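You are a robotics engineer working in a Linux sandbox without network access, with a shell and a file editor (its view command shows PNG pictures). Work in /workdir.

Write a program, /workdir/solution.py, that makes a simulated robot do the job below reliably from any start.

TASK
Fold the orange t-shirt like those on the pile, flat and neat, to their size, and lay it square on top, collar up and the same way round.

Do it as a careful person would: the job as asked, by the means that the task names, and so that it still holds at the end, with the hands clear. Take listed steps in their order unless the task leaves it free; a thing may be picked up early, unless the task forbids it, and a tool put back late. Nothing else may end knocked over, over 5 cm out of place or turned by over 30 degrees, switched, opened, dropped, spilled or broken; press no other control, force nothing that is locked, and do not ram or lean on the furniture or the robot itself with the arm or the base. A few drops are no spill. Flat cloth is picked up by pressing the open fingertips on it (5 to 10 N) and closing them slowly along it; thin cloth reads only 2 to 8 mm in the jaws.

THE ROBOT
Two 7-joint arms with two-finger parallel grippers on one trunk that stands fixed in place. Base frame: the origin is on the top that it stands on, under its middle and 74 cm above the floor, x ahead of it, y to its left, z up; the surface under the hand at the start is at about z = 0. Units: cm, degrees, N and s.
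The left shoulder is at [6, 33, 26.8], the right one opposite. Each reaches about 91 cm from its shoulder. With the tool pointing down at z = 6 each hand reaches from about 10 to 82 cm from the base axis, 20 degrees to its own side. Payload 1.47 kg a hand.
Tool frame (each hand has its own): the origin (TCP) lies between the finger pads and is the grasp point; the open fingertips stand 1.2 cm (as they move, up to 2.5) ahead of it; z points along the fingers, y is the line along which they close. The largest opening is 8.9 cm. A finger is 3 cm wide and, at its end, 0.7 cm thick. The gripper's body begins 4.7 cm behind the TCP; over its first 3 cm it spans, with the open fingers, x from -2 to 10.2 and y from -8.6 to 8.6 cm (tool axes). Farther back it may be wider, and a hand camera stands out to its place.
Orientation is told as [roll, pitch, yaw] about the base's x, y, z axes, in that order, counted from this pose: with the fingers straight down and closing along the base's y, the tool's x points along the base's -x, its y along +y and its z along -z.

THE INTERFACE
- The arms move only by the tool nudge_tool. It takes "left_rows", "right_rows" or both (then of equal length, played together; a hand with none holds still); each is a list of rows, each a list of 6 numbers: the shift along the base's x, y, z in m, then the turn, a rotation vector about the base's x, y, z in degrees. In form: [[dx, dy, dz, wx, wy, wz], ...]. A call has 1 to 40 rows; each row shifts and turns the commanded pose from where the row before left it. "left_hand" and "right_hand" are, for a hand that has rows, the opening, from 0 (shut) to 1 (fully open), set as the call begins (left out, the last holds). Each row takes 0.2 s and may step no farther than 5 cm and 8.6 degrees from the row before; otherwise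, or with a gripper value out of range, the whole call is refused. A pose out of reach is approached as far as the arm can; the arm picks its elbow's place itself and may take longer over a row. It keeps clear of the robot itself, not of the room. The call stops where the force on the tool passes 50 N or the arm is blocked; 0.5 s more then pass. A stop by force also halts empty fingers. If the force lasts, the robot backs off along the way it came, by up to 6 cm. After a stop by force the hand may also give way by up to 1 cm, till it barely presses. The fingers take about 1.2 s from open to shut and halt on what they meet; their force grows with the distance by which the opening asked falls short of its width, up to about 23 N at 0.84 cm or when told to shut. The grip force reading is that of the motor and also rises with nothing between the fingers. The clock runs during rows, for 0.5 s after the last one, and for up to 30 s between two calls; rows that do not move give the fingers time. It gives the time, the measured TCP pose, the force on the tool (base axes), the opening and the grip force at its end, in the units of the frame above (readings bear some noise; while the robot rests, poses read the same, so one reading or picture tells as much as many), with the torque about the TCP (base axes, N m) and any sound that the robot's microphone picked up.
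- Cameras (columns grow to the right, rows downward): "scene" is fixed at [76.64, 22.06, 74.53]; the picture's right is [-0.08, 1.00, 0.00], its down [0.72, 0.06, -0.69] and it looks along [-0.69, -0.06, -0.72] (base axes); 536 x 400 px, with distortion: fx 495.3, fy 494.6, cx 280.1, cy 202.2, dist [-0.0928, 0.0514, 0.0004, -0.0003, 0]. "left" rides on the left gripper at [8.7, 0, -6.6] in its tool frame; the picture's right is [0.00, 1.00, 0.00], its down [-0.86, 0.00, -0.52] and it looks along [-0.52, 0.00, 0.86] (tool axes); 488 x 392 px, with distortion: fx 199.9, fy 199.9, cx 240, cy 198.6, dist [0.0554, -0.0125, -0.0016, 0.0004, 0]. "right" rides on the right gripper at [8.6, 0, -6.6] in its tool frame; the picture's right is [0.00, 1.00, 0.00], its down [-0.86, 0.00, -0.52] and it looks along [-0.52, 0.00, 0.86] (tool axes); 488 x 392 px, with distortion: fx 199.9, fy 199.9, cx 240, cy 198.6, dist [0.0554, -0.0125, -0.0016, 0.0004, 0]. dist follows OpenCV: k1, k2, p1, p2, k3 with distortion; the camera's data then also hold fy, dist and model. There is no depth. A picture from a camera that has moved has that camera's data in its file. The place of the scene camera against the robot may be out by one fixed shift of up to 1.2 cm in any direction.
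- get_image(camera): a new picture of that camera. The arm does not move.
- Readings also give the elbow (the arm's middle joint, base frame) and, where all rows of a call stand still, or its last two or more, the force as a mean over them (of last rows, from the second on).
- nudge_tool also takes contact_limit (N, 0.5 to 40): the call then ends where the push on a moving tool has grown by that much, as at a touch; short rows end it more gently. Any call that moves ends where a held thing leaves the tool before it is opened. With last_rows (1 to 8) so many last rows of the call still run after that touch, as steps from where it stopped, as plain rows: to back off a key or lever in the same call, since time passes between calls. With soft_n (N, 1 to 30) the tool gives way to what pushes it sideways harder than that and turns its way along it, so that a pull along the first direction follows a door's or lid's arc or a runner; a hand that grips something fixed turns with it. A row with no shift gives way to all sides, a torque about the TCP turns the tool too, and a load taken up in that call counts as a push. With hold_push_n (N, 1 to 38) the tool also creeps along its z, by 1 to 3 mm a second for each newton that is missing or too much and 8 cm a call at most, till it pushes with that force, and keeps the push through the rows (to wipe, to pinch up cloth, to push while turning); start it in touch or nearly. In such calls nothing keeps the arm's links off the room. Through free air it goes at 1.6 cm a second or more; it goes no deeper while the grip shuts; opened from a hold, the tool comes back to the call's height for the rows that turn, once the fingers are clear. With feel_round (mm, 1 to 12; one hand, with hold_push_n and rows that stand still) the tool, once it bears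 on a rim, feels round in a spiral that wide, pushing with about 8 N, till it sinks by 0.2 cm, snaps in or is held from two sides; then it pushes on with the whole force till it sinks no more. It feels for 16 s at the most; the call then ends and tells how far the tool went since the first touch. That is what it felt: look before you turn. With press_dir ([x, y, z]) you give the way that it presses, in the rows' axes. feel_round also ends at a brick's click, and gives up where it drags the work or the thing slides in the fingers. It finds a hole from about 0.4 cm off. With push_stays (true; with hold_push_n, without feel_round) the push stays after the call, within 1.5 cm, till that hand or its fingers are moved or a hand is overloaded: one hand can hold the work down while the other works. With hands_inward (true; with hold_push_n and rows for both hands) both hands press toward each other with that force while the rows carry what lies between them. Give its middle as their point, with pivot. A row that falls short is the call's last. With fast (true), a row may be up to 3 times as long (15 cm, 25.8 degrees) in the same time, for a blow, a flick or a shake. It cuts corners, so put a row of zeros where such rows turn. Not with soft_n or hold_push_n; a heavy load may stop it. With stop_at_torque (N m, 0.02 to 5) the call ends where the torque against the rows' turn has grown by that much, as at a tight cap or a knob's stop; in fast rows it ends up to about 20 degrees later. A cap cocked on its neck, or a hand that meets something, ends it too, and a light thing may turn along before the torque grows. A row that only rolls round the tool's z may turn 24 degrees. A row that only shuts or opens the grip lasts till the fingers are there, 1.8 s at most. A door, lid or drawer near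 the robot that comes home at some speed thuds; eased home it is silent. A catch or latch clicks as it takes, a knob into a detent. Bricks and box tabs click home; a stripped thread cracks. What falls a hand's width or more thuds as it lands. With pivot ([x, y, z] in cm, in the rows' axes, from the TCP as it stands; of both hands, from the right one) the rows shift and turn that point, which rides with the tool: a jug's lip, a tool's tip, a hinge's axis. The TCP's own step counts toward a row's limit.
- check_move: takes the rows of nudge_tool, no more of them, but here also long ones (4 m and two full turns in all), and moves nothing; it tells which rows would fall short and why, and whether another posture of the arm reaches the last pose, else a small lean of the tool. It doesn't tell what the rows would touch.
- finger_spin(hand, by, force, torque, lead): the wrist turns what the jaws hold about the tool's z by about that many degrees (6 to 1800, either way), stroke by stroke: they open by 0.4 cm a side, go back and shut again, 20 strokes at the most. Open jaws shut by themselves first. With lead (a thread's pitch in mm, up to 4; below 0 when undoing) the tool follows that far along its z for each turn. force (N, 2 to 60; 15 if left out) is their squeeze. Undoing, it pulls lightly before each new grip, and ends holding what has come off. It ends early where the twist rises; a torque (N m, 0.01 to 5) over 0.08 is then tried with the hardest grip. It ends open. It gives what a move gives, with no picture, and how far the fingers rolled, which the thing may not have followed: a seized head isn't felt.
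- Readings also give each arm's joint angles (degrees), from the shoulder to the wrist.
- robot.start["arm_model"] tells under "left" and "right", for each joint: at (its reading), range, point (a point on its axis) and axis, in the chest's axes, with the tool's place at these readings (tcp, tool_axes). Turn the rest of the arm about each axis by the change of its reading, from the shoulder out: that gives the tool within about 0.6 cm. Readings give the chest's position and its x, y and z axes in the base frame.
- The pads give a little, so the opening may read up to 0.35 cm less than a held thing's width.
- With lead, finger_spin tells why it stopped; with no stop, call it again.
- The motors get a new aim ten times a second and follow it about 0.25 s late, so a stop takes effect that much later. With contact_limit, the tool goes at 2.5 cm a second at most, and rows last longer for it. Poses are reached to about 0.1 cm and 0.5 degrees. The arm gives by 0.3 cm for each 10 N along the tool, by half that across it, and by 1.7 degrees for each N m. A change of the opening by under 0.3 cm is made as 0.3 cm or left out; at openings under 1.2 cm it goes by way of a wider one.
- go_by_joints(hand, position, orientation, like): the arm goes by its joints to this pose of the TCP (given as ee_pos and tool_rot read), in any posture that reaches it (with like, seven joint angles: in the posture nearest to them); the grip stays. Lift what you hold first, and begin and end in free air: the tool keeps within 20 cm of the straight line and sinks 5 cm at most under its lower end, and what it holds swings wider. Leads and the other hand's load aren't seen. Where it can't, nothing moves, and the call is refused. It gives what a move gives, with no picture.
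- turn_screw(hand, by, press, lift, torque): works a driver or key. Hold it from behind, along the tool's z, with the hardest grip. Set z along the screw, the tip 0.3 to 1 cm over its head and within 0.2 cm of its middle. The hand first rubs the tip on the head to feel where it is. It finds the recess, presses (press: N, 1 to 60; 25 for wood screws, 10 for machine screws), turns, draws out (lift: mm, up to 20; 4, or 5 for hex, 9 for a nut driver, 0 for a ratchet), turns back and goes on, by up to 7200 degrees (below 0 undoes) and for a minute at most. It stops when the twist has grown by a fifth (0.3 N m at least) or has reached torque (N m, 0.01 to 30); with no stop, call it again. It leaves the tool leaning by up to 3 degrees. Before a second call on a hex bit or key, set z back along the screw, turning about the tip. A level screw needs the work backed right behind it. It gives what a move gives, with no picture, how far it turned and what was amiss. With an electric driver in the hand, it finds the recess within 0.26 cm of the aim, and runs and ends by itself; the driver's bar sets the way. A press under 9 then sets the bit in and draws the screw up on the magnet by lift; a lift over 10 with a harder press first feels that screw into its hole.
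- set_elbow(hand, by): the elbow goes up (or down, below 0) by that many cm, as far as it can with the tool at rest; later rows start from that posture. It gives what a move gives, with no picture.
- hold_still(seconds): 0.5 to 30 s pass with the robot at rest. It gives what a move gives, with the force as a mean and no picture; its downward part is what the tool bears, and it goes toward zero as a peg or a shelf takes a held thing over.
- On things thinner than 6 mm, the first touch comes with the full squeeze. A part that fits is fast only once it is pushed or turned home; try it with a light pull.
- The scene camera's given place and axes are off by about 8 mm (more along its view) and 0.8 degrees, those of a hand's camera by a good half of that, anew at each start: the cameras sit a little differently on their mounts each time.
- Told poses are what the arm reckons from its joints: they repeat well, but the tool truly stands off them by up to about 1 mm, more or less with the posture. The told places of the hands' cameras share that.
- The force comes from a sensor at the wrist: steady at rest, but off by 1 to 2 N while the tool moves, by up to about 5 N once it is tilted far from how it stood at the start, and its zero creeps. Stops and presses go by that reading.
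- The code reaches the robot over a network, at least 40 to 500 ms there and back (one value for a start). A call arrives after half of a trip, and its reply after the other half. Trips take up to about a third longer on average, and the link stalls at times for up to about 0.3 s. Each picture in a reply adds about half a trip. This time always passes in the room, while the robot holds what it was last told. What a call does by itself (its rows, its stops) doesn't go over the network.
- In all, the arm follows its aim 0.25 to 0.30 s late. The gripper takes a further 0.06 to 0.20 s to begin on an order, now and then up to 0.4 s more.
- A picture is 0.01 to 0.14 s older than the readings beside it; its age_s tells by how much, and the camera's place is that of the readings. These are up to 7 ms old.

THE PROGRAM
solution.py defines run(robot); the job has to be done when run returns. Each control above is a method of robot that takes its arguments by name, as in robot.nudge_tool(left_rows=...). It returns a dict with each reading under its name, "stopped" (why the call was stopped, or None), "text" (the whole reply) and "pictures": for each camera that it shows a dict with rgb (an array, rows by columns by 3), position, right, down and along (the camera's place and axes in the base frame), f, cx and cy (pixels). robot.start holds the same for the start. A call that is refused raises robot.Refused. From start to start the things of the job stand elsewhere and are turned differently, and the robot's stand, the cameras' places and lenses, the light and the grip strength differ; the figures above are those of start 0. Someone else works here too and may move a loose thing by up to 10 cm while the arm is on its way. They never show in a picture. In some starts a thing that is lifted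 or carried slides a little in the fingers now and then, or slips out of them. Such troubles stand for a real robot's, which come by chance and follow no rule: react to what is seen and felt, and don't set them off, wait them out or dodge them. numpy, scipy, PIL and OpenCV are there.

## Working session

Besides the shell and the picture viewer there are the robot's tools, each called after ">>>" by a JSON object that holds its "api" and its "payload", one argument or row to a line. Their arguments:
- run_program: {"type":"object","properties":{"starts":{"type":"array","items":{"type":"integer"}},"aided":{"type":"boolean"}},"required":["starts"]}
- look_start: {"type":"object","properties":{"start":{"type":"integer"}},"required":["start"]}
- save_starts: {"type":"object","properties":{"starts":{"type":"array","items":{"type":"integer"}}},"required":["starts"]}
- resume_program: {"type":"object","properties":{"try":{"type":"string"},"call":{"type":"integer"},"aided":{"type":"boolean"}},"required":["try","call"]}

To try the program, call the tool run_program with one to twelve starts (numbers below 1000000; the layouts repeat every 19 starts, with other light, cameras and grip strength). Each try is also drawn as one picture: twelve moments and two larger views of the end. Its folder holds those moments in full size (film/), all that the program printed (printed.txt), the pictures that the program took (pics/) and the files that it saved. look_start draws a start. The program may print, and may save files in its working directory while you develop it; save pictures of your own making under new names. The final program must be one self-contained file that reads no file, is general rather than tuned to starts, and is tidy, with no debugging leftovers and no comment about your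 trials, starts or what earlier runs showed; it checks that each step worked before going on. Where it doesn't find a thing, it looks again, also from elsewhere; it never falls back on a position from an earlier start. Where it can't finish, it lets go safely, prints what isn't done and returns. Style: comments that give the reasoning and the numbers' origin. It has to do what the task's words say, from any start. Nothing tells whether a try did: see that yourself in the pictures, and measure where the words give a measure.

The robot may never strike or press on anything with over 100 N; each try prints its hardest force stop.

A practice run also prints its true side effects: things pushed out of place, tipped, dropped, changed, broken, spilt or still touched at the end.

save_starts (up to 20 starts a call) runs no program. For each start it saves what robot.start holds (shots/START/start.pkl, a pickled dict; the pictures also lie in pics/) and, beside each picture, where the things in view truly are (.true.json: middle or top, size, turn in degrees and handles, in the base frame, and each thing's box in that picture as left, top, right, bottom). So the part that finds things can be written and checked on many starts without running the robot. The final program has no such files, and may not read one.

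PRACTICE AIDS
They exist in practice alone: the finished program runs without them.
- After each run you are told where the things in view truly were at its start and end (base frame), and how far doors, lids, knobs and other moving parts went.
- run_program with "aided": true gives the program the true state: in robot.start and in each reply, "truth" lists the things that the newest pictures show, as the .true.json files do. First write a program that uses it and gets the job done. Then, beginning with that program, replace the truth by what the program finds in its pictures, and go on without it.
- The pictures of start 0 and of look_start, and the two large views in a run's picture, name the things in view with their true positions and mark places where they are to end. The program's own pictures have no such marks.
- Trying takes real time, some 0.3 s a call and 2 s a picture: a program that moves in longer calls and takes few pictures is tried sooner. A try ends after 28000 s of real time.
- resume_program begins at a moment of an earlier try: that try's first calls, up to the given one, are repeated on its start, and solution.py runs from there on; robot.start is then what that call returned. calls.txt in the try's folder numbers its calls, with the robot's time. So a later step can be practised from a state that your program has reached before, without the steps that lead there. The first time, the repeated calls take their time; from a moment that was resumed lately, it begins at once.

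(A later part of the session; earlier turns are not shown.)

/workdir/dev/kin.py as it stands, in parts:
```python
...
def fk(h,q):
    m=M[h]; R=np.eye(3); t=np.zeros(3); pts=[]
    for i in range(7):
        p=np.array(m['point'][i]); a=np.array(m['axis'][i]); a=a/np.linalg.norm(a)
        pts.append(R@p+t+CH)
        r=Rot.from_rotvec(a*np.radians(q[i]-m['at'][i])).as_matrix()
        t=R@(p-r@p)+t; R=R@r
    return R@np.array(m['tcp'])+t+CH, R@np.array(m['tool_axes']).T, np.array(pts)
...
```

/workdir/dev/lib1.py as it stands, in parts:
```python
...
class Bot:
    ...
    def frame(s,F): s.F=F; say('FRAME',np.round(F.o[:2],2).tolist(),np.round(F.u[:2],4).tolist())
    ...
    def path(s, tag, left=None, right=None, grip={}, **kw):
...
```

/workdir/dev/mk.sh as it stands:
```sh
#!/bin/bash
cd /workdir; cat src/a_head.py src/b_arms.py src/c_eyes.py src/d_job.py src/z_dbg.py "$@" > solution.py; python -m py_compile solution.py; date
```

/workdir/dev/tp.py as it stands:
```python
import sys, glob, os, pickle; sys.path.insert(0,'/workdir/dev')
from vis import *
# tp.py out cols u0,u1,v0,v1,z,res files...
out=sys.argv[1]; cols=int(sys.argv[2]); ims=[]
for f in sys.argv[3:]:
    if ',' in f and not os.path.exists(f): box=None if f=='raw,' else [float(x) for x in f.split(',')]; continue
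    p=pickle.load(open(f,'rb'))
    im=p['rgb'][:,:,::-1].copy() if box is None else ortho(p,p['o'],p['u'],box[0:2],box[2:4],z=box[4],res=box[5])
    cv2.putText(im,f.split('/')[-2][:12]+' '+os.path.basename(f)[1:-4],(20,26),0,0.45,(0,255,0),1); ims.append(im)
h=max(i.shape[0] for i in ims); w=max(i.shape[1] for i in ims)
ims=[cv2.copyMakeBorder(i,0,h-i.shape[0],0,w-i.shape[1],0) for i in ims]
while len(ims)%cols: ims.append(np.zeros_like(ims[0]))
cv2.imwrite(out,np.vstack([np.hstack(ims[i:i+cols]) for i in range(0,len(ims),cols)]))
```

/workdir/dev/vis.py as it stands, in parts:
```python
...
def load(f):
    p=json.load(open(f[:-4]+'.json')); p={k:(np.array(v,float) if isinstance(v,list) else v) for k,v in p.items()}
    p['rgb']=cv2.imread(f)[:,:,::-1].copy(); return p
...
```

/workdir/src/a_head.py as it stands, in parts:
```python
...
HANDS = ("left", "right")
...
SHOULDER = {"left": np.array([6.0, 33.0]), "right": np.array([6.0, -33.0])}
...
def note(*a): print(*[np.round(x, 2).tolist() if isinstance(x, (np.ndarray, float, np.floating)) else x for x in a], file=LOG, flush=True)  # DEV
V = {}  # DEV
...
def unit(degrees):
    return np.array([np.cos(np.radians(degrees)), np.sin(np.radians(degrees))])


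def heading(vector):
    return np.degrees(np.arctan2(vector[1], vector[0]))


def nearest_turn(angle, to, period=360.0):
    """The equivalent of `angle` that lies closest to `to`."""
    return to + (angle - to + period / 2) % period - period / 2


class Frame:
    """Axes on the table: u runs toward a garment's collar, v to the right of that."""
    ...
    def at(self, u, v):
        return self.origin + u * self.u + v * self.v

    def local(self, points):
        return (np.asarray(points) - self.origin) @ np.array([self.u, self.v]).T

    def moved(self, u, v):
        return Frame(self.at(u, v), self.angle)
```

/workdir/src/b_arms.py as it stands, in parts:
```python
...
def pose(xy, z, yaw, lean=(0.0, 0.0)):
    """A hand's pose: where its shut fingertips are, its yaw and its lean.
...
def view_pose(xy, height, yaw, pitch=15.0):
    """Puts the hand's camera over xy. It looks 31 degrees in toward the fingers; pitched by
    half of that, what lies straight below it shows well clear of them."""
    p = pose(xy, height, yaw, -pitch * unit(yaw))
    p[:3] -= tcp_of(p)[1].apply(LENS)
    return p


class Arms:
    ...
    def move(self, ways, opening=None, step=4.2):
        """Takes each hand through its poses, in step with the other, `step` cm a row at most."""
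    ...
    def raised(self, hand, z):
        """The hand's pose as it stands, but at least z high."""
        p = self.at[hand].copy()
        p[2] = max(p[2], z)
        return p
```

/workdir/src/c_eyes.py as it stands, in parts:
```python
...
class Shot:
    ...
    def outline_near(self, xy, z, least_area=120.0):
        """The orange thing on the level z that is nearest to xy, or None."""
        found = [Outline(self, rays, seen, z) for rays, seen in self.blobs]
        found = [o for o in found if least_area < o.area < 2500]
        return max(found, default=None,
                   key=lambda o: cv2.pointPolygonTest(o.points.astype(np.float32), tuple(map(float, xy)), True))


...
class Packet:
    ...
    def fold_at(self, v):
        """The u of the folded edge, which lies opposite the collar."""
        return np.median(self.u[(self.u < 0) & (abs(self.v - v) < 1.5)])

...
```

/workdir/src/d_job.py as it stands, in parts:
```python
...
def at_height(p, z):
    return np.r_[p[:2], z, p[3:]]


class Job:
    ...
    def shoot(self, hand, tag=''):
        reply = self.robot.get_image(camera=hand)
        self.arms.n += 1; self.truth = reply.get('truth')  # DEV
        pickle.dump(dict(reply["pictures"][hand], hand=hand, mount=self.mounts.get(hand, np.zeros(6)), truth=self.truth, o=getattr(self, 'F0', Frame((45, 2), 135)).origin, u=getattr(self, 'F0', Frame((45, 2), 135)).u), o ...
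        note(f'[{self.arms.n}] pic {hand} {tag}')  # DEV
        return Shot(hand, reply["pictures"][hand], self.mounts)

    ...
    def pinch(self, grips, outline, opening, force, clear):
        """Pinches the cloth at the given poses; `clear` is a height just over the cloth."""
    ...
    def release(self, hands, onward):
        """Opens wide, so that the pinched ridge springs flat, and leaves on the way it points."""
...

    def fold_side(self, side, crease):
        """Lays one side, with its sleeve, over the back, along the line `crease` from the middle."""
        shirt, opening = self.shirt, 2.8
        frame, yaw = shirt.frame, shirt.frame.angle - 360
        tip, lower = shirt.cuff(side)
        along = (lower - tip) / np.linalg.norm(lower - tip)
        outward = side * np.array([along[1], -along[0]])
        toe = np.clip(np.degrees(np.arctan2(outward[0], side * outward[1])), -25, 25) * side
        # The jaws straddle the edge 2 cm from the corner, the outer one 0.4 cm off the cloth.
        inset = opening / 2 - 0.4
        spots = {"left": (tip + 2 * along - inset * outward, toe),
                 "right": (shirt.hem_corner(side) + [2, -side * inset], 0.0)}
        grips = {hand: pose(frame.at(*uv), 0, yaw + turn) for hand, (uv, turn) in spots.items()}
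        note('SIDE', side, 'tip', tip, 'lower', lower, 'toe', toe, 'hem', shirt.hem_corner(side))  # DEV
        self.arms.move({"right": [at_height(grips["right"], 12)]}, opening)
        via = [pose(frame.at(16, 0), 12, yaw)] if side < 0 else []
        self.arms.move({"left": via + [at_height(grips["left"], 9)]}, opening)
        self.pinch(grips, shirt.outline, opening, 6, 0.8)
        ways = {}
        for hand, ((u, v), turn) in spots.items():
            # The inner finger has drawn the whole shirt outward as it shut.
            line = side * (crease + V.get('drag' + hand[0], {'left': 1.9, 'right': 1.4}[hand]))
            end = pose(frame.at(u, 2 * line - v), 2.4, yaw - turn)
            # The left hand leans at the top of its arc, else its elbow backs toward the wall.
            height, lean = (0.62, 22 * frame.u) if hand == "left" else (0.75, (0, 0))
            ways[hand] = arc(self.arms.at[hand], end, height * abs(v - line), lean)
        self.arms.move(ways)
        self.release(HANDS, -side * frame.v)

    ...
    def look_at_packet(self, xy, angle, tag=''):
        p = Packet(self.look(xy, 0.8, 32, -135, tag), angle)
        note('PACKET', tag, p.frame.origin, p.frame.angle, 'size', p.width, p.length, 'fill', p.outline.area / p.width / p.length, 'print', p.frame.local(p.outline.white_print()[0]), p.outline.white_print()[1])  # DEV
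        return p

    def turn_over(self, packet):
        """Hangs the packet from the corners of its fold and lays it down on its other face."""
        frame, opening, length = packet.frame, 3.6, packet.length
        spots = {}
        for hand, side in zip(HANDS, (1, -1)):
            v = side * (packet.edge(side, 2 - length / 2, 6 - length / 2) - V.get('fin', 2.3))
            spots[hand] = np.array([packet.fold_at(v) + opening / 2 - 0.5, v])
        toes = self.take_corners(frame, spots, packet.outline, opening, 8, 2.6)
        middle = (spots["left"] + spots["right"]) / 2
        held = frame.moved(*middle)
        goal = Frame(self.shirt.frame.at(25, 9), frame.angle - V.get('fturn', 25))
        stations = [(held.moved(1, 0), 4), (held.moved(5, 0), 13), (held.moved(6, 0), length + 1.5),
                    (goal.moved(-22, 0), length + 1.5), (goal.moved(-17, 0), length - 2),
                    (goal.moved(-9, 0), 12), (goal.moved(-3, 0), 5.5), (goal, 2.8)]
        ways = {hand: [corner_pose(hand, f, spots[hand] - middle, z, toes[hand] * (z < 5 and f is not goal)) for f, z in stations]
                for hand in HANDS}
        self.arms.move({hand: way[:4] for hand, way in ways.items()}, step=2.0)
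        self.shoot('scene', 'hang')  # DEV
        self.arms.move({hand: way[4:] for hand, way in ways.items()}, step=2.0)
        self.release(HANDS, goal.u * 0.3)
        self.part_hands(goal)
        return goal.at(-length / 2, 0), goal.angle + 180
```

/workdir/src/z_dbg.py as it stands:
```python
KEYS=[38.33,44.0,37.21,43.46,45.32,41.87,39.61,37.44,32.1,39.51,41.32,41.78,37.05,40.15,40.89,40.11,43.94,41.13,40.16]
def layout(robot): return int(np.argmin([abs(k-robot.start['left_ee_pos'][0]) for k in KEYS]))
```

View /workdir/tmp/a.png

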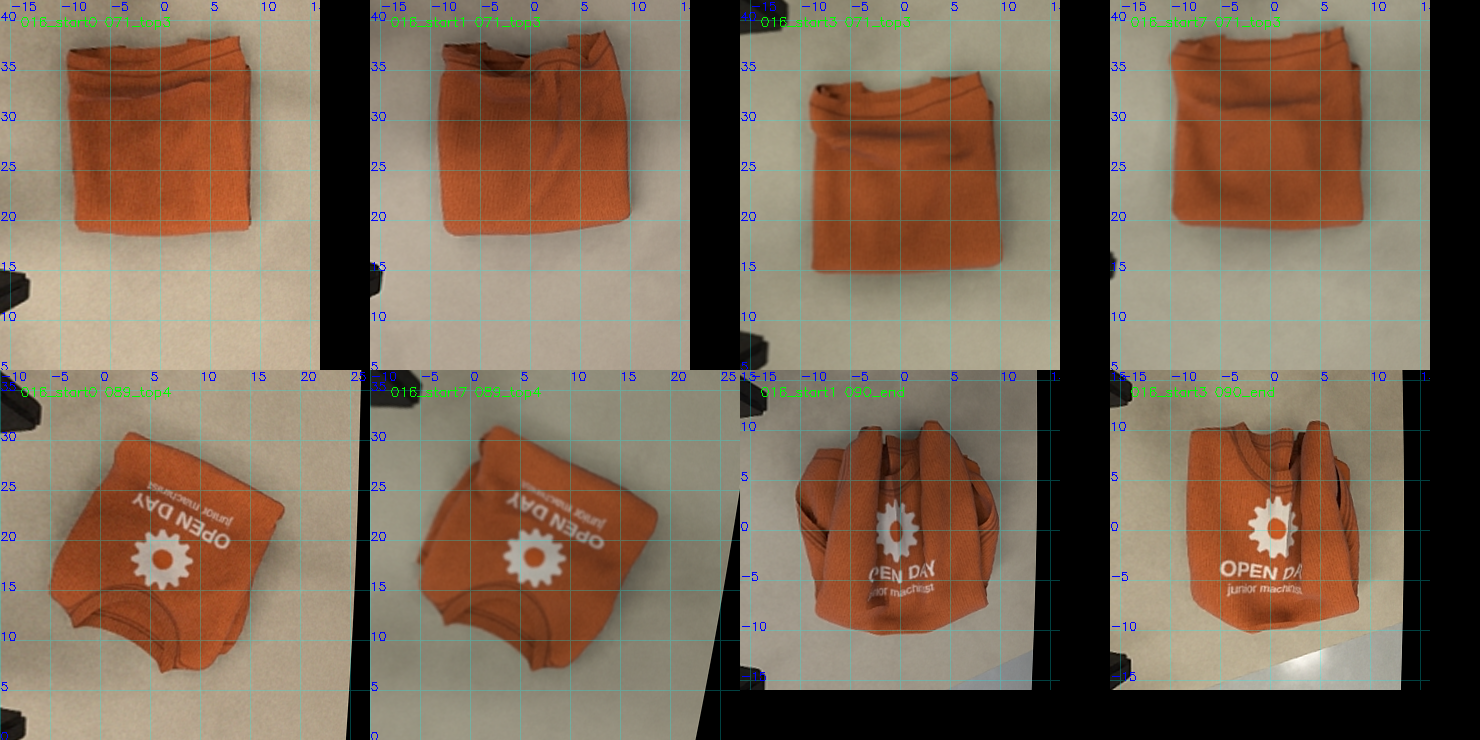

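View /workdir/tmp/b.png

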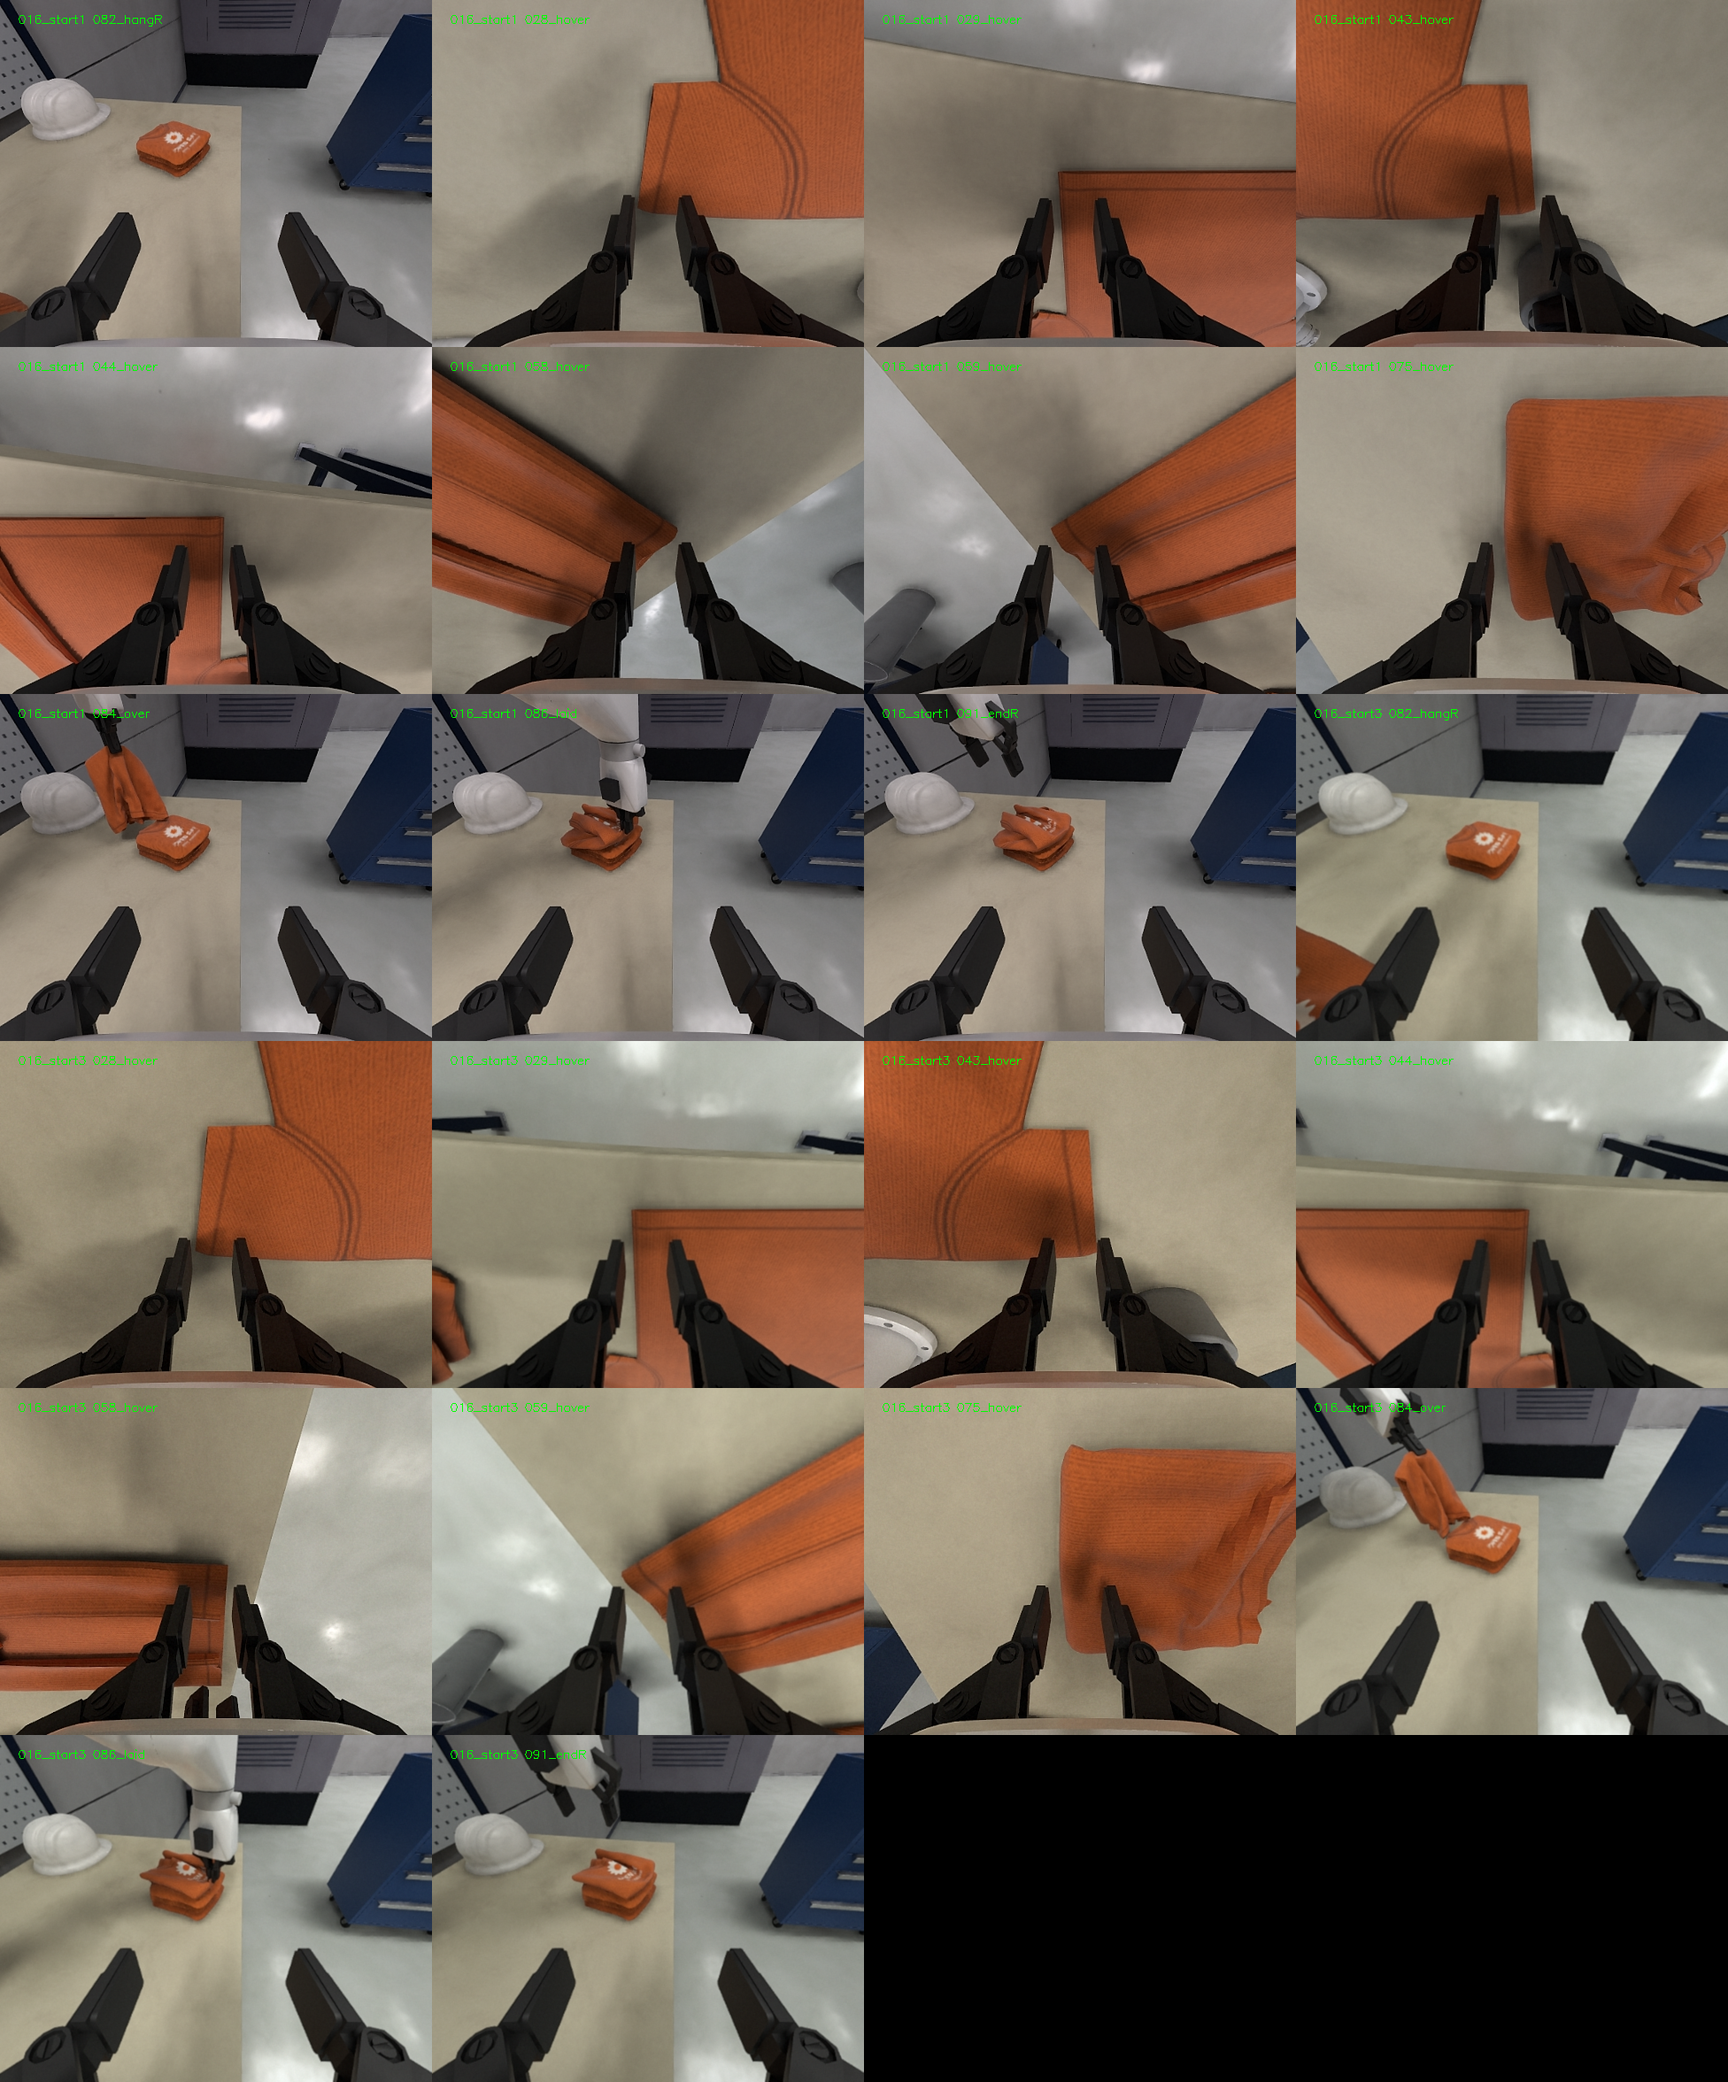

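```bash
cd /workdir && for d in runs/00[4-9]* runs/010*; do echo "$d: $(grep -c . $d/solution.py) $(grep -o "ve=-6.6\|'climb'\|b.go('turn',left=\[F.pose(20,12\|uf=4.5" $d/solution.py | sort -u | tr '\n' ' ') $(ls $d/*.pkl 2>/dev/null | xargs -n1 basename | tr '\n' ' ' | cut -c1-200)"; done; tail -12 runs/016_start0/log.txt | cut -c1-190
```

```text
runs/004_start0: 116  
runs/004_start3: 116  
runs/005_start3: 120  
runs/006_start3: 120 uf=4.5  
runs/007_start0: 143  p006_held.pkl p010_top1.pkl p015_held.pkl p019_top2.pkl p024_pulled.pkl p026_held.pkl p030_top3.pkl 
runs/007_start1: 143  
runs/007_start2: 143  p006_held.pkl p010_top1.pkl p015_held.pkl p019_top2.pkl p024_pulled.pkl p026_held.pkl p030_top3.pkl 
runs/007_start3: 143  p006_held.pkl p010_top1.pkl p015_held.pkl p019_top2.pkl p024_pulled.pkl p026_held.pkl p030_top3.pkl 
runs/008_start3: 146 ve=-6.6  p004_pinch.pkl p006_hang.pkl p008_laid.pkl p012_top4.pkl p013_end.pkl 
runs/009_start3: 162 'climb'  p005_pinch.pkl p007_turned.pkl p010_climb.pkl p011_climb.pkl p013_laid.pkl p014_laid.pkl p018_top.pkl p019_end.pkl 
runs/010_start3: 156 b.go('turn',left=[F.pose(20,12  p002_hang.pkl p003_hang.pkl p004_hang.pkl p007_over.pkl p009_mid.pkl p010_mid.pkl p012_laid.pkl p016_top.pkl p017_end.pkl 
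[94] t=195.8 real=569 rows=1 open=None {} 
     l [32.6, 27.7, 2.5, -157.7, 0.3, 0.0] F [-0.5, 0.8, 0.0] w 3.6 g 0.0 q [54, -23, -51, 167, -35, 32, 58]
[95] t=198.7 real=583 rows=10 open=None {'hold_push_n': 8} 
     l [32.7, 27.5, 0.4, -157.8, 0.6, -0.3] F [-1.4, 0.4, 7.1] w 3.7 g 0.8 q [57, -16, -55, 167, -32, 24, 56]
[96] t=200.9 real=599 rows=2 open=0.0 {'hold_push_n': 8} 
     l [32.9, 27.4, 0.5, -157.4, 0.4, -0.3] F [0.3, -2.3, 8.9] w 0.76 g 19.6 q [58, -15, -55, 167, -32, 24, 56]
[97] t=201.8 real=606 rows=1 open=None {} 
     l [32.9, 27.4, 0.5, -157.4, 0.4, -0.3] F [0.2, -2.4, 8.8] w 0.76 g 20.0 q [58, -15, -55, 167, -32, 24, 56]
PINCH [0.76]
[98] t=205.0 real=625 rows=22 open=None {} stopped in row 8 (left hand): the arm was blocked (forearm on something outside); the commanded pose is now the measured one
     l [32.7, 26.6, 13.5, -154.4, -0.1, 0.7] F [0.1, -0.1, -0.1] w 0.69 g 17.1 q [50, -42, -35, 158, -27, 61, 62]
STOP stopped in row 8 (left hand): the arm was blocked (forearm on something outside); the commanded pose is now the measured onebasename: missing operand
Try 'basename --help' for more information.
basename: missing operand
Try 'basename --help' for more information.
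basename: missing operand
Try 'basename --help' for more information.
basename: missing operand
Try 'basename --help' for more information.
basename: missing operand
Try 'basename --help' for more information.
```

```bash
cd /workdir && python dev/tp.py tmp/b.png 4 raw, runs/008_start3/p00{4,6,8}*.pkl runs/008_start3/p012*.pkl runs/009_start3/p010*.pkl runs/009_start3/p013*.pkl runs/009_start3/p018*.pkl runs/009_start3/p019*.pkl && python - <<'E'
import cv2
im=cv2.imread('/workdir/tmp/b.png'); cv2.imwrite('/workdir/tmp/b.png',cv2.resize(im,None,fx=0.72,fy=0.72,interpolation=cv2.INTER_AREA))
E
cat runs/008_start3/log.txt | cut -c1-170 | head -30
```

```text
FRAME [48.55, 2.05] [-0.7458, 0.6662]
[1 above] t=84.4 real=11 
    l [21.8, -5.4, 4.5] [0, 0, -54] F [0.3, -0.2, 0.3] w 3.99 g 0.1 q [5, -10, 39, 161, 14, 26, 158]
    r [8.2, -5.1, 4.6] [0, 0, 138] F [-0.1, -0.3, 0.3] w 4.03 g 0.0 q [39, 21, 8, 122, -5, 36, 94]
[2 press] t=86.6 real=22 
    l [21.7, -5.3, 3.3] [0, 0, -54] F [-0.2, 0.0, 4.6] w 4.03 g 0.5 q [3, -6, 40, 162, 10, 23, 160]
    r [8.2, -5.1, 3.3] [0, 0, 138] F [-0.2, -0.9, 3.3] w 4.03 g 0.1 q [39, 22, 8, 122, -6, 34, 94]
[3 shut] t=88.5 real=34 
    l [21.6, -5.2, 3.3] [0, 0, -54] F [-0.2, -0.5, 6.1] w 0.26 g 24.8 q [3, -6, 40, 162, 11, 23, 159]
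    r [8.3, -4.9, 3.4] [0, 0, 138] F [0.4, 1.5, 5.8] w 0.43 g 24.8 q [39, 22, 8, 122, -6, 34, 94]
[4 pic scene pinch] TRUTH [[25.7, 2.4, 0.4], [24.8, -3.3, 0.5], [15.5, 7.4, 1.8], [15.9, -1.3, 1.1]] neck [24.1, 1.4, 0.2] top 3.4 open 0.27
[5 lift] t=92.0 real=53 
    l [21.9, 2.9, 20.3] [0, 0, -54] F [0.6, -0.6, 0.0] w 0.23 g 25.1 q [1, -31, 22, 148, 13, 62, 141]
    r [8.2, 2.6, 20.1] [0, 0, 138] F [-0.5, 0.1, -0.4] w 0.4 g 25.1 q [39, 21, 9, 94, -3, 65, 92]
[6 pic scene hang] TRUTH [[17.3, -3.7, 0.2], [23.8, 2.0, 13.3], [9.0, 6.2, 1.7], [8.8, -1.1, 6.8]] neck [12.1, -3.9, 0.2] top 19.8 open 0.17
[7 lay] t=95.2 real=69  right hand out of reach, approached as far as the arm can: row 11 (row 11: the arm is stretched; short by 0.6 cm and 0.0 degrees)
    l [21.8, 14.2, 8.5] [-8, -2, -54] F [0.0, -0.5, -0.4] w 0.23 g 24.9 q [-8, -2, 14, 145, 11, 42, 124]
    r [8.2, 14.0, 9.0] [8, 0, 138] F [-0.2, -0.3, 0.0] w 0.4 g 25.4 q [47, 74, 5, 20, -5, 93, 91]
[8 pic scene laid] TRUTH [[18.1, -2.6, 0.2], [23.5, 11.2, 2.3], [8.7, 6.9, 0.8], [9.5, 2.9, 5.2]] neck [11.4, -3.4, 1.3] top 8.7 open 0.25
[9 open] t=97.2 real=77 
    l [21.8, 14.3, 8.5] [-8, -2, -54] F [0.2, -0.3, -0.4] w 3.96 g 0.0 q [-8, -2, 14, 145, 11, 42, 124]
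    r [8.2, 13.9, 9.0] [8, 0, 138] F [-0.1, -0.1, 0.0] w 3.99 g 0.0 q [47, 74, 6, 20, -5, 93, 91]
[10 away] t=98.3 real=82  right hand out of reach, approached as far as the arm can: row 1 (row 1: the arm is stretched; short by 1.3 cm and 2.0 degrees)
    l [21.9, 15.3, 8.0] [-10, -2, -53] F [0.3, -0.3, 0.0] w 3.96 g 0.1 q [-9, 0, 13, 143, 11, 44, 121]
    r [8.2, 13.9, 9.0] [8, 0, 138] F [0.0, -0.2, 0.1] w 3.99 g 0.0 q [47, 75, 6, 19, -5, 94, 90]
[11 look] t=99.8 real=87  right hand out of reach, approached as far as the arm can: row 1 (row 1: the arm is stretched; short by 0.9 cm and 0.0 degrees)
    l [21.9, 16.8, 9.3] [-9, -2, -61] F [0.0, -0.2, 0.0] w 3.96 g 0.0 q [-9, 0, 12, 140, 9, 46, 114]
    r [8.2, 13.7, 10.6] [8, 0, 138] F [-0.2, -0.3, 0.3] w 8.84 g 0.1 q [47, 71, 4, 23, -4, 93, 90]
[12 pic right top4] TRUTH [[18.1, -2.6, 0.2], [23.3, 12.1, 0.7], [8.7, 6.8, 0.8], [9.6, 2.1, 4.4]] neck [11.0, -3.6, 0.2] top 7.7 open 0.28
[13 pic scene end] TRUTH [[18.1, -2.6, 0.2], [23.2, 12.2, 0.8], [8.7, 6.8, 0.8], [9.6, 2.1, 4.4]] neck [11.0, -3.6, 0.2] top 7.7 open 0.28
```

View /workdir/tmp/b.png

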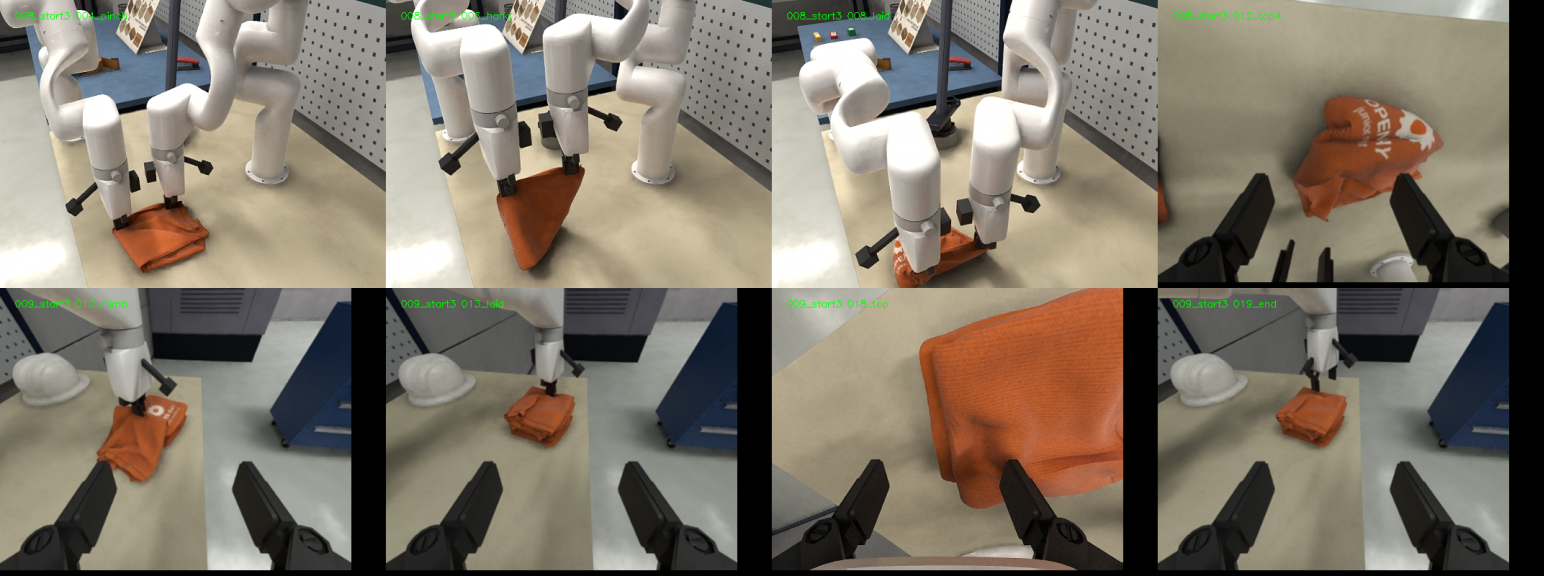

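```bash
cd /workdir && cat > dev/lay.py <<'E'
import json,glob,pickle,numpy as np
LAY=[]
for s in range(19):
    th={}
    for f in glob.glob(f'/workdir/shots/{s}/pics/*.true.json'):
        for t in json.load(open(f))['things']:
            if t['name'].startswith('folded'):
                if t['centre'][2]>4: th['pile']=t
            else: th[t['name']]=t
    c=np.array(th['orange t-shirt']['own_corners'])[:,:2]; o=(c[0]+c[1])/2; n=np.array(th['orange t-shirt']['neck'][:2])
    a=np.degrees(np.arctan2(*(n-o)[::-1]))
    LAY.append(dict(o=o,a=a,p=np.array(th['pile']['centre'][:2]) if 'pile' in th else None,pa=th['pile']['yaw']+90 if 'pile' in th else None,others={k:v for k,v in th.items() if k not in('pile','orange t-shirt')}))
if __name__=='__main__':
    for s,l in enumerate(LAY):
        u=np.array([np.cos(np.radians(l['a'])),np.sin(np.radians(l['a']))]); v=np.array([u[1],-u[0]])
        print(s,l['o'].round(1),round(l['a']),l['p'],l['pa'],None if l['p'] is None else np.round([(l['p']-l['o'])@u,(l['p']-l['o'])@v],1),{k:(x['centre'][:2],x['size']) for k,x in l['others'].items()})
E
python dev/lay.py; grep -h PILE runs/015_start*/log.txt | cut -c1-60
```

```text
0 [45.2  2.3] 138 [65.9 45.1] 124.0 [13.2 45.6] {}
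1 [46.6  1.8] 143 [66.7 46. ] 110.0 [10.8 47.4] {'hard hat': ([46.6, 87.7], [22.5, 28.6, 14.0])}
2 [46.2  2.2] 140 [63.5 45. ] 133.0 [13.9 44. ] {}
3 [48.6  2.1] 138 [68.2 40.9] 116.0 [11.4 42. ] {'hard hat': ([46.7, 87.7], [22.5, 28.6, 14.0])}
4 [42.6 -3.4] 127 [59.7 40.7] 109.0 [24.7 40.4] {}
5 [47.6  5.6] 135 [61.9 43.8] 107.0 [17.  37.2] {'hard hat': ([46.7, 87.7], [22.5, 28.6, 14.0])}
6 [44.4  0.8] 139 [63.3 38.9] 104.0 [10.7 41.2] {'hard hat': ([46.7, 87.7], [22.5, 28.6, 14.0])}
7 [48.1  5.4] 146 [63.  44.6] 155.0 [ 9.9 40.8] {}
8 [48.2  0.2] 133 [65.7 46.2] 125.0 [21.8 44.2] {}
9 [47.4 -0.9] 137 [64.7 41.3] 147.0 [15.9 42.7] {'hard hat': ([46.6, 87.7], [22.5, 28.6, 14.0])}
10 [49.2  2.2] 140 [63.7 42.6] 116.0 [14.9 40.2] {}
11 [46.1  1.6] 138 [64.2 40.9] 108.0 [12.7 41.4] {'hard hat': ([46.6, 87.7], [22.5, 28.6, 14.0])}
12 [47.4 -2. ] 135 [65.  47.5] 145.0 [22.9 47.2] {}
13 [43.2 -0.7] 136 [59.8 35. ] 167.0 [12.8 37.2] {'hard hat': ([43.1, 84.1], [22.5, 28.6, 14.0])}
14 [45.8 -0.4] 136 [64.7 44.4] 146.0 [17.7 45.3] {'hard hat': ([46.7, 87.7], [22.5, 28.6, 14.0])}
15 [44.5 -2.1] 138 [62.2 41.4] 167.0 [15.7 44.3] {}
16 [47.9  0.3] 130 [63.7 44.5] 152.0 [23.5 40.6] {'hard hat': ([46.7, 87.7], [22.5, 28.6, 14.0])}
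17 [46.7  3.4] 141 [60.5 44.2] 143.0 [14.8 40.5] {}
18 [45.7  0.6] 137 [64.7 46.8] 128.0 [17.4 46.8] {'hard hat': ([46.7, 87.7], [22.5, 28.6, 14.0])}
PILE [66.16, 45.0] 34.58 size 17.3 19.13 top 5.83 miss 0.14 
PILE [66.97, 45.81] 19.78 size 17.07 18.88 top 6.32 miss 0.0
PILE [63.8, 42.63] 26.28 size 17.29 19.11 top 5.92 miss 0.12
PILE [64.5, 40.82] 18.13 size 17.34 19.16 top 6.14 miss 0.14
PILE [63.68, 45.04] 43.48 size 17.4 19.28 top 5.95 miss 0.08
PILE [68.19, 40.99] 26.4 size 17.4 19.23 top 5.71 miss 0.06 
PILE [59.95, 40.61] 18.94 size 17.41 19.26 top 5.76 miss 0.1
PILE [63.58, 38.86] 14.6 size 17.19 19.02 top 6.34 miss 0.07
PILE [63.14, 44.57] 65.38 size 17.37 19.23 top 5.68 miss 0.0
PILE [65.83, 46.2] 35.68 size 17.34 19.2 top 5.89 miss 0.12 
PILE [64.86, 41.36] 57.27 size 17.19 18.97 top 5.94 miss 0.0
```

```bash
cd /workdir && cat > dev/resume.py <<'E'
# resume.py RUNDIR : prints a dev snippet that restores the job's state from that run's log
import sys,re,ast
t=open(sys.argv[1]+'/log.txt').read()
m=ast.literal_eval(re.search(r'mounts (\[.*?\])',t).group(1))
p=re.findall(r'PILE (\[.*?\]) (\S+) size (\S+) (\S+) top (\S+)',t)[-1]
s=re.findall(r'SHIRT \S+ (\[.*?\]) (\S+) len (\S+)',t)
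print(f'''
class NS: pass
def restore(j):
    j.mounts.update(left=np.array({m[:6]}),right=np.array({m[6:]}))
    j.pile=NS(); j.pile.frame=Frame({p[0]},{p[1]}+90); j.pile.width={p[2]}; j.pile.length={p[3]}; j.pile_top={p[4]}
    j.shirt=NS(); j.shirt.frame=Frame({s[-1][0]},{s[-1][1]}); j.shirt.length={s[-1][2]}; j.F0=Frame({s[0][0]},{s[0][1]})
    for h in HANDS:
        q=j.robot.start[h+'_joint angles']; p=j.arms.at[h]
        p[3]=nearest_turn(p[3],heading(p[:2]-SHOULDER[h])-180-q[6])
''')
E
python - <<'E'
s=open('/workdir/src/d_job.py').read()
a=s.index('        goal = Frame(self.shirt.frame.at(25, 9)'); b=s.index('        ways = {hand: [corner_pose')
s=s[:a]+'''        room = self.shirt.frame.local(self.pile.frame.origin)[1]
        goal = Frame(self.shirt.frame.at(23, min(room - 30, 14)), frame.angle - V.get('fturn', 15))
        stations = [(held, 3.5), (held.moved(-2, 0), 12), (held.moved(-5, 0), length + 1.5),
                    (goal.moved(-22, 0), length + 1.5), (goal.moved(-17, 0), length - 2),
                    (goal.moved(-9, 0), 12), (goal.moved(-3, 0), 5.5), (goal, 2.8)]
'''+s[b:]
s=s.replace('''    def fold_side(self, side, crease):''','''    def fold_side(self, side, crease):''')
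open('/workdir/src/d_job.py','w').write(s)
E
cat > dev/s5.py <<'E'
def watch(j):
    j.arms.move({'right':[j.arms.raised('right',20),pose((58,8),30,-110,-60*unit(-110))]},8.9)
def drag(j,p):
    G=j.pile.frame; a=j.arms; T=j.pile_top; L=j.pile.length; F=p.frame; w=3.6
    h0=nearest_turn(F.angle-180,110); h1=nearest_turn(G.angle-180,-45)
    g=pose(F.at(p.fold_at(0)+w/2-0.5,0),0,h0-270)
    watch(j)
    a.move({'left':[at_height(g,8)]},w)
    j.pinch({'left':g},p.outline,w,8,2.6)
    d,zt,zp,zc=V.get('d',12),V.get('zt',2.5),V.get('zp',9),T+V.get('zc',5)
    A0=g[:2]-d*unit(h0); b0=nearest_turn(heading(A0-G.origin),200); r0=np.linalg.norm(A0-G.origin); r1=V.get('r1',25)
    t=np.linspace(0,1,41)
    pts=G.origin+(r1+(r0-r1)*(1-t)**2)[:,None]*unit(b0+(G.angle-b0)*t).T
    hs=np.degrees(np.unwrap(np.radians(heading(np.gradient(pts,axis=0).T)))); hs+=nearest_turn(hs[0],h0)-hs[0]
    hs=hs+(h0-hs[0])*np.clip(1-3*t,0,1)
    way=[pose(A+d*unit(h),zt,h-270) for A,h in list(zip(pts,hs))[::4]]
    a.move({'left':way},step=2.5); j.shoot('right','way')
    way=[pose(pts[-1]+d*unit(h),zt+(zp-zt)*min(1,1.5*k),h-270) for k in np.linspace(0,1,7)[1:] for h in [hs[-1]+(h1-V.get('ov',0)-hs[-1])*k]]
    a.move({'left':way},step=2.0); j.shoot('right','edge'); j.shoot('left','edgeL')
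    a.move({'left':[pose(G.at(u,0),z,h1-270) for u,z in [(L/2-2,zc),(0,zc)]]},step=1.6); j.shoot('right','mid')
    a.move({'left':[pose(G.at(u,0),z,h1-270) for u,z in [(-L/2+4,min(zc,T+4.5)),(-L/2+0.6,T+2.2)]]},step=1.6)
    j.F0=G; j.shoot('left','laidL')
    j.release(['left'],-G.u*0.3)
    a.move({'left':[a.raised('left',16),view_pose(G.origin,34,-270)]},8.9)
    o=j.shoot('left','end').outline_near(G.origin,T+0.8); q=G.local(o.points)
    note('END u',q[:,0].min(),q[:,0].max(),'v',q[:,1].min(),q[:,1].max()); j.shoot('right','endR')
E
cat > tmp/r.py <<'E'
def run(robot):
    j=Job(robot); restore(j)
    try:
        p=j.look_at_packet((24,21),j.shirt.frame.angle,'top3')
        p=j.look_at_packet(*j.turn_over(p),'top4')
        drag(j,p)
    except Trouble as e: print('STOP',e); note('STOP',e)
E
python dev/resume.py runs/016_start0 > tmp/st.py; cat tmp/st.py; grep -B3 top3 runs/016_start0/log.txt | cut -c1-160; dev/mk.sh dev/s5.py tmp/st.py tmp/r.py
```

```text
class NS: pass
def restore(j):
    j.mounts.update(left=np.array([0.21, 0.64, -1.0, 0.19, 0.33, -0.6]),right=np.array([0.41, 0.12, -0.42, 0.04, 0.36, -0.09]))
    j.pile=NS(); j.pile.frame=Frame([66.13, 44.99],34.63+90); j.pile.width=17.31; j.pile.length=19.13; j.pile_top=5.82
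    j.shirt=NS(); j.shirt.frame=Frame([46.13, 2.21],138.83); j.shirt.length=39.28; j.F0=Frame([45.19, 2.2],138.01)
    for h in HANDS:
        q=j.robot.start[h+'_joint angles']; p=j.arms.at[h]
        p[3]=nearest_turn(p[3],heading(p[:2]-SHOULDER[h])-180-q[6])

     r [16.4, 11.0, 14.1, 23.5, -0.1, -0.2] F [0.1, -0.1, 0.1] w 8.88 g 0.1 q [12, 2, 64, 126, -2, 52, -124]
[70] t=147.6 real=402 rows=20 open=8.9 {} 
     r [23.2, 18.9, 20.9, -135.3, 10.3, 10.2] F [0.2, 0.2, 0.0] w 8.88 g 0.1 q [27, 7, 49, 114, -16, 49, 40]
[71] pic right top3
PACKET top3 [24.14, 21.16] 139.78 size 18.32 19.61 fill 0.92 print [-0.13, 0.05] 0.0
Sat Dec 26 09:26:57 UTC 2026
```

```bash
cd /workdir && sed -i "s/-180-q\[6\])/-180+q[6]*(1 if h=='left' else -1))/" dev/resume.py && python dev/resume.py runs/016_start0 > tmp/st.py && dev/mk.sh dev/s5.py tmp/st.py tmp/r.py
```

```text
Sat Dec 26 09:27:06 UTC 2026
```

>>> {"api": "resume_program", "payload": {
  "try": "016_start0",
  "call": 70,
  "aided": true
}}

```text
start 0: the program ran to its end; ended at 207 s after 29 calls; force stops 0; side effects: od tee is still touched; picture: runs/017_start0/film.png
truly, at the start (base frame, cm): orange t-shirt middle [30.0, 15.9, 0.2], its own corners (two of the hem, then the upper outer ends) [[55.3, 13.5, 0.2], [35.2, -8.9, 0.3], [7.1, 5.6, 0.3], [37.8, 39.8, 0.3]], the middle of its top edge [16.6, 28.0, 0.2], 100% lying open; folded orange t-shirt middle [65.9, 45.1, 5.1], turned 34.0 degrees; folded orange t-shirt middle [65.8, 45.6, 3.0], turned 35.0 degrees; folded orange t-shirt middle [65.8, 44.7, 1.0], turned 33.0 degrees
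truly, at the end (base frame, cm): orange t-shirt middle [37.7, 49.7, 1.5], its own corners (two of the hem, then the upper outer ends) [[45.6, 40.7, 0.7], [30.4, 42.5, 0.5], [40.6, 46.9, 0.5], [34.4, 48.5, 1.5]], the middle of its top edge [35.6, 39.3, 0.2], 29% lying open; folded orange t-shirt middle [65.8, 45.6, 3.0], turned 35.0 degrees; folded orange t-shirt middle [65.9, 45.1, 5.1], turned 34.0 degrees; folded orange t-shirt middle [65.8, 44.7, 1.0], turned 33.0 degrees; hard hat middle [46.7, 87.7, 7.0], turned 125.0 degrees
STOP stopped in row 16 (left hand): the arm was blocked (forearm on something outside); the commanded pose is now the measured one
```

```bash
cd /workdir && tail -22 runs/017_start0/log.txt | cut -c1-150; python - <<'E'
import sys; sys.path.insert(0,'/workdir/dev')
from kin import *
print(M['left']['range'])
for q in ([50,-42,-35,158,-27,61,62],):
    t,R,p=fk('left',q); print(t.round(1)); print(p.round(1))
E
```

```text
[20] pic right top4
PACKET top4 [42.26, 22.54] 300.41 size 20.0 20.85 fill 0.84 print [-0.65, 0.63] 25.559999465942383
[21] t=192.0 real=583 rows=8 open=8.9 {} 
     r [57.9, 8.0, 30.0, -110.2, 20.9, 56.3] F [0.2, -0.1, -0.2] w 8.88 g 0.1 q [-23, 15, 61, 112, 66, 22, -94]
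[22] t=193.9 real=586 rows=6 open=3.6 {} 
     l [37.7, 30.4, 7.9, -149.7, 0.2, 0.2] F [-0.1, 0.4, -0.3] w 3.6 g 0.2 q [-120, 30, 122, 155, -35, 47, 62]
[23] t=194.9 real=587 rows=1 open=3.6 {} 
     l [37.7, 30.3, 4.6, -149.6, -0.5, -0.4] F [-0.5, 0.5, -0.2] w 3.6 g 0.0 q [-114, 23, 114, 156, -34, 39, 60]
[24] pic left hover
share left 0.65
[25] t=196.4 real=590 rows=1 open=None {} 
     l [37.6, 30.3, 2.6, -149.6, 0.0, 0.1] F [-0.6, 0.5, 0.0] w 3.6 g 0.1 q [-111, 17, 110, 158, -32, 32, 58]
[26] t=199.2 real=605 rows=10 open=None {'hold_push_n': 8} 
     l [37.8, 30.2, 0.4, -149.8, 0.2, -0.2] F [-1.9, -0.6, 7.8] w 3.7 g 1.2 q [-99, 10, 98, 159, -24, 24, 52]
[27] t=201.4 real=624 rows=2 open=0.0 {'hold_push_n': 8} 
     l [37.9, 30.3, 0.4, -149.4, 0.6, -0.1] F [-0.4, -0.9, 7.9] w 0.69 g 13.2 q [-99, 10, 99, 159, -25, 23, 53]
[28] t=202.4 real=633 rows=1 open=None {} 
     l [37.9, 30.3, 0.4, -149.4, 0.6, -0.1] F [-0.3, -0.9, 8.0] w 0.69 g 13.1 q [-99, 10, 99, 159, -25, 23, 53]
PINCH [0.69]
[29] t=207.1 real=666 rows=28 open=None {} stopped in row 16 (left hand): the arm was blocked (forearm on something outside); the commanded pose is no
     l [40.0, 55.9, 2.4, -188.0, -0.3, 0.7] F [0.0, 0.3, -0.3] w 0.63 g 11.9 q [-109, 31, 74, 138, -48, 43, -6]
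STOP stopped in row 16 (left hand): the arm was blocked (forearm on something outside); the commanded pose is now the measured one
[[-175.0, 175.0], [-116.0, 118.0], [-175.0, 175.0], [-3.0, 181.0], [-175.0, 175.0], [-95.0, 178.0], [-175.0, 175.0]]
[33.2 26.5 16.3]
[[ 6.  33.  26.8]
 [ 6.  33.  26.8]
 [-6.6 48.  48.6]
 [-2.2 47.5 51.5]
 [26.8 30.8 41. ]
 [26.8 30.8 41. ]
 [33.  26.4 31.3]]
```

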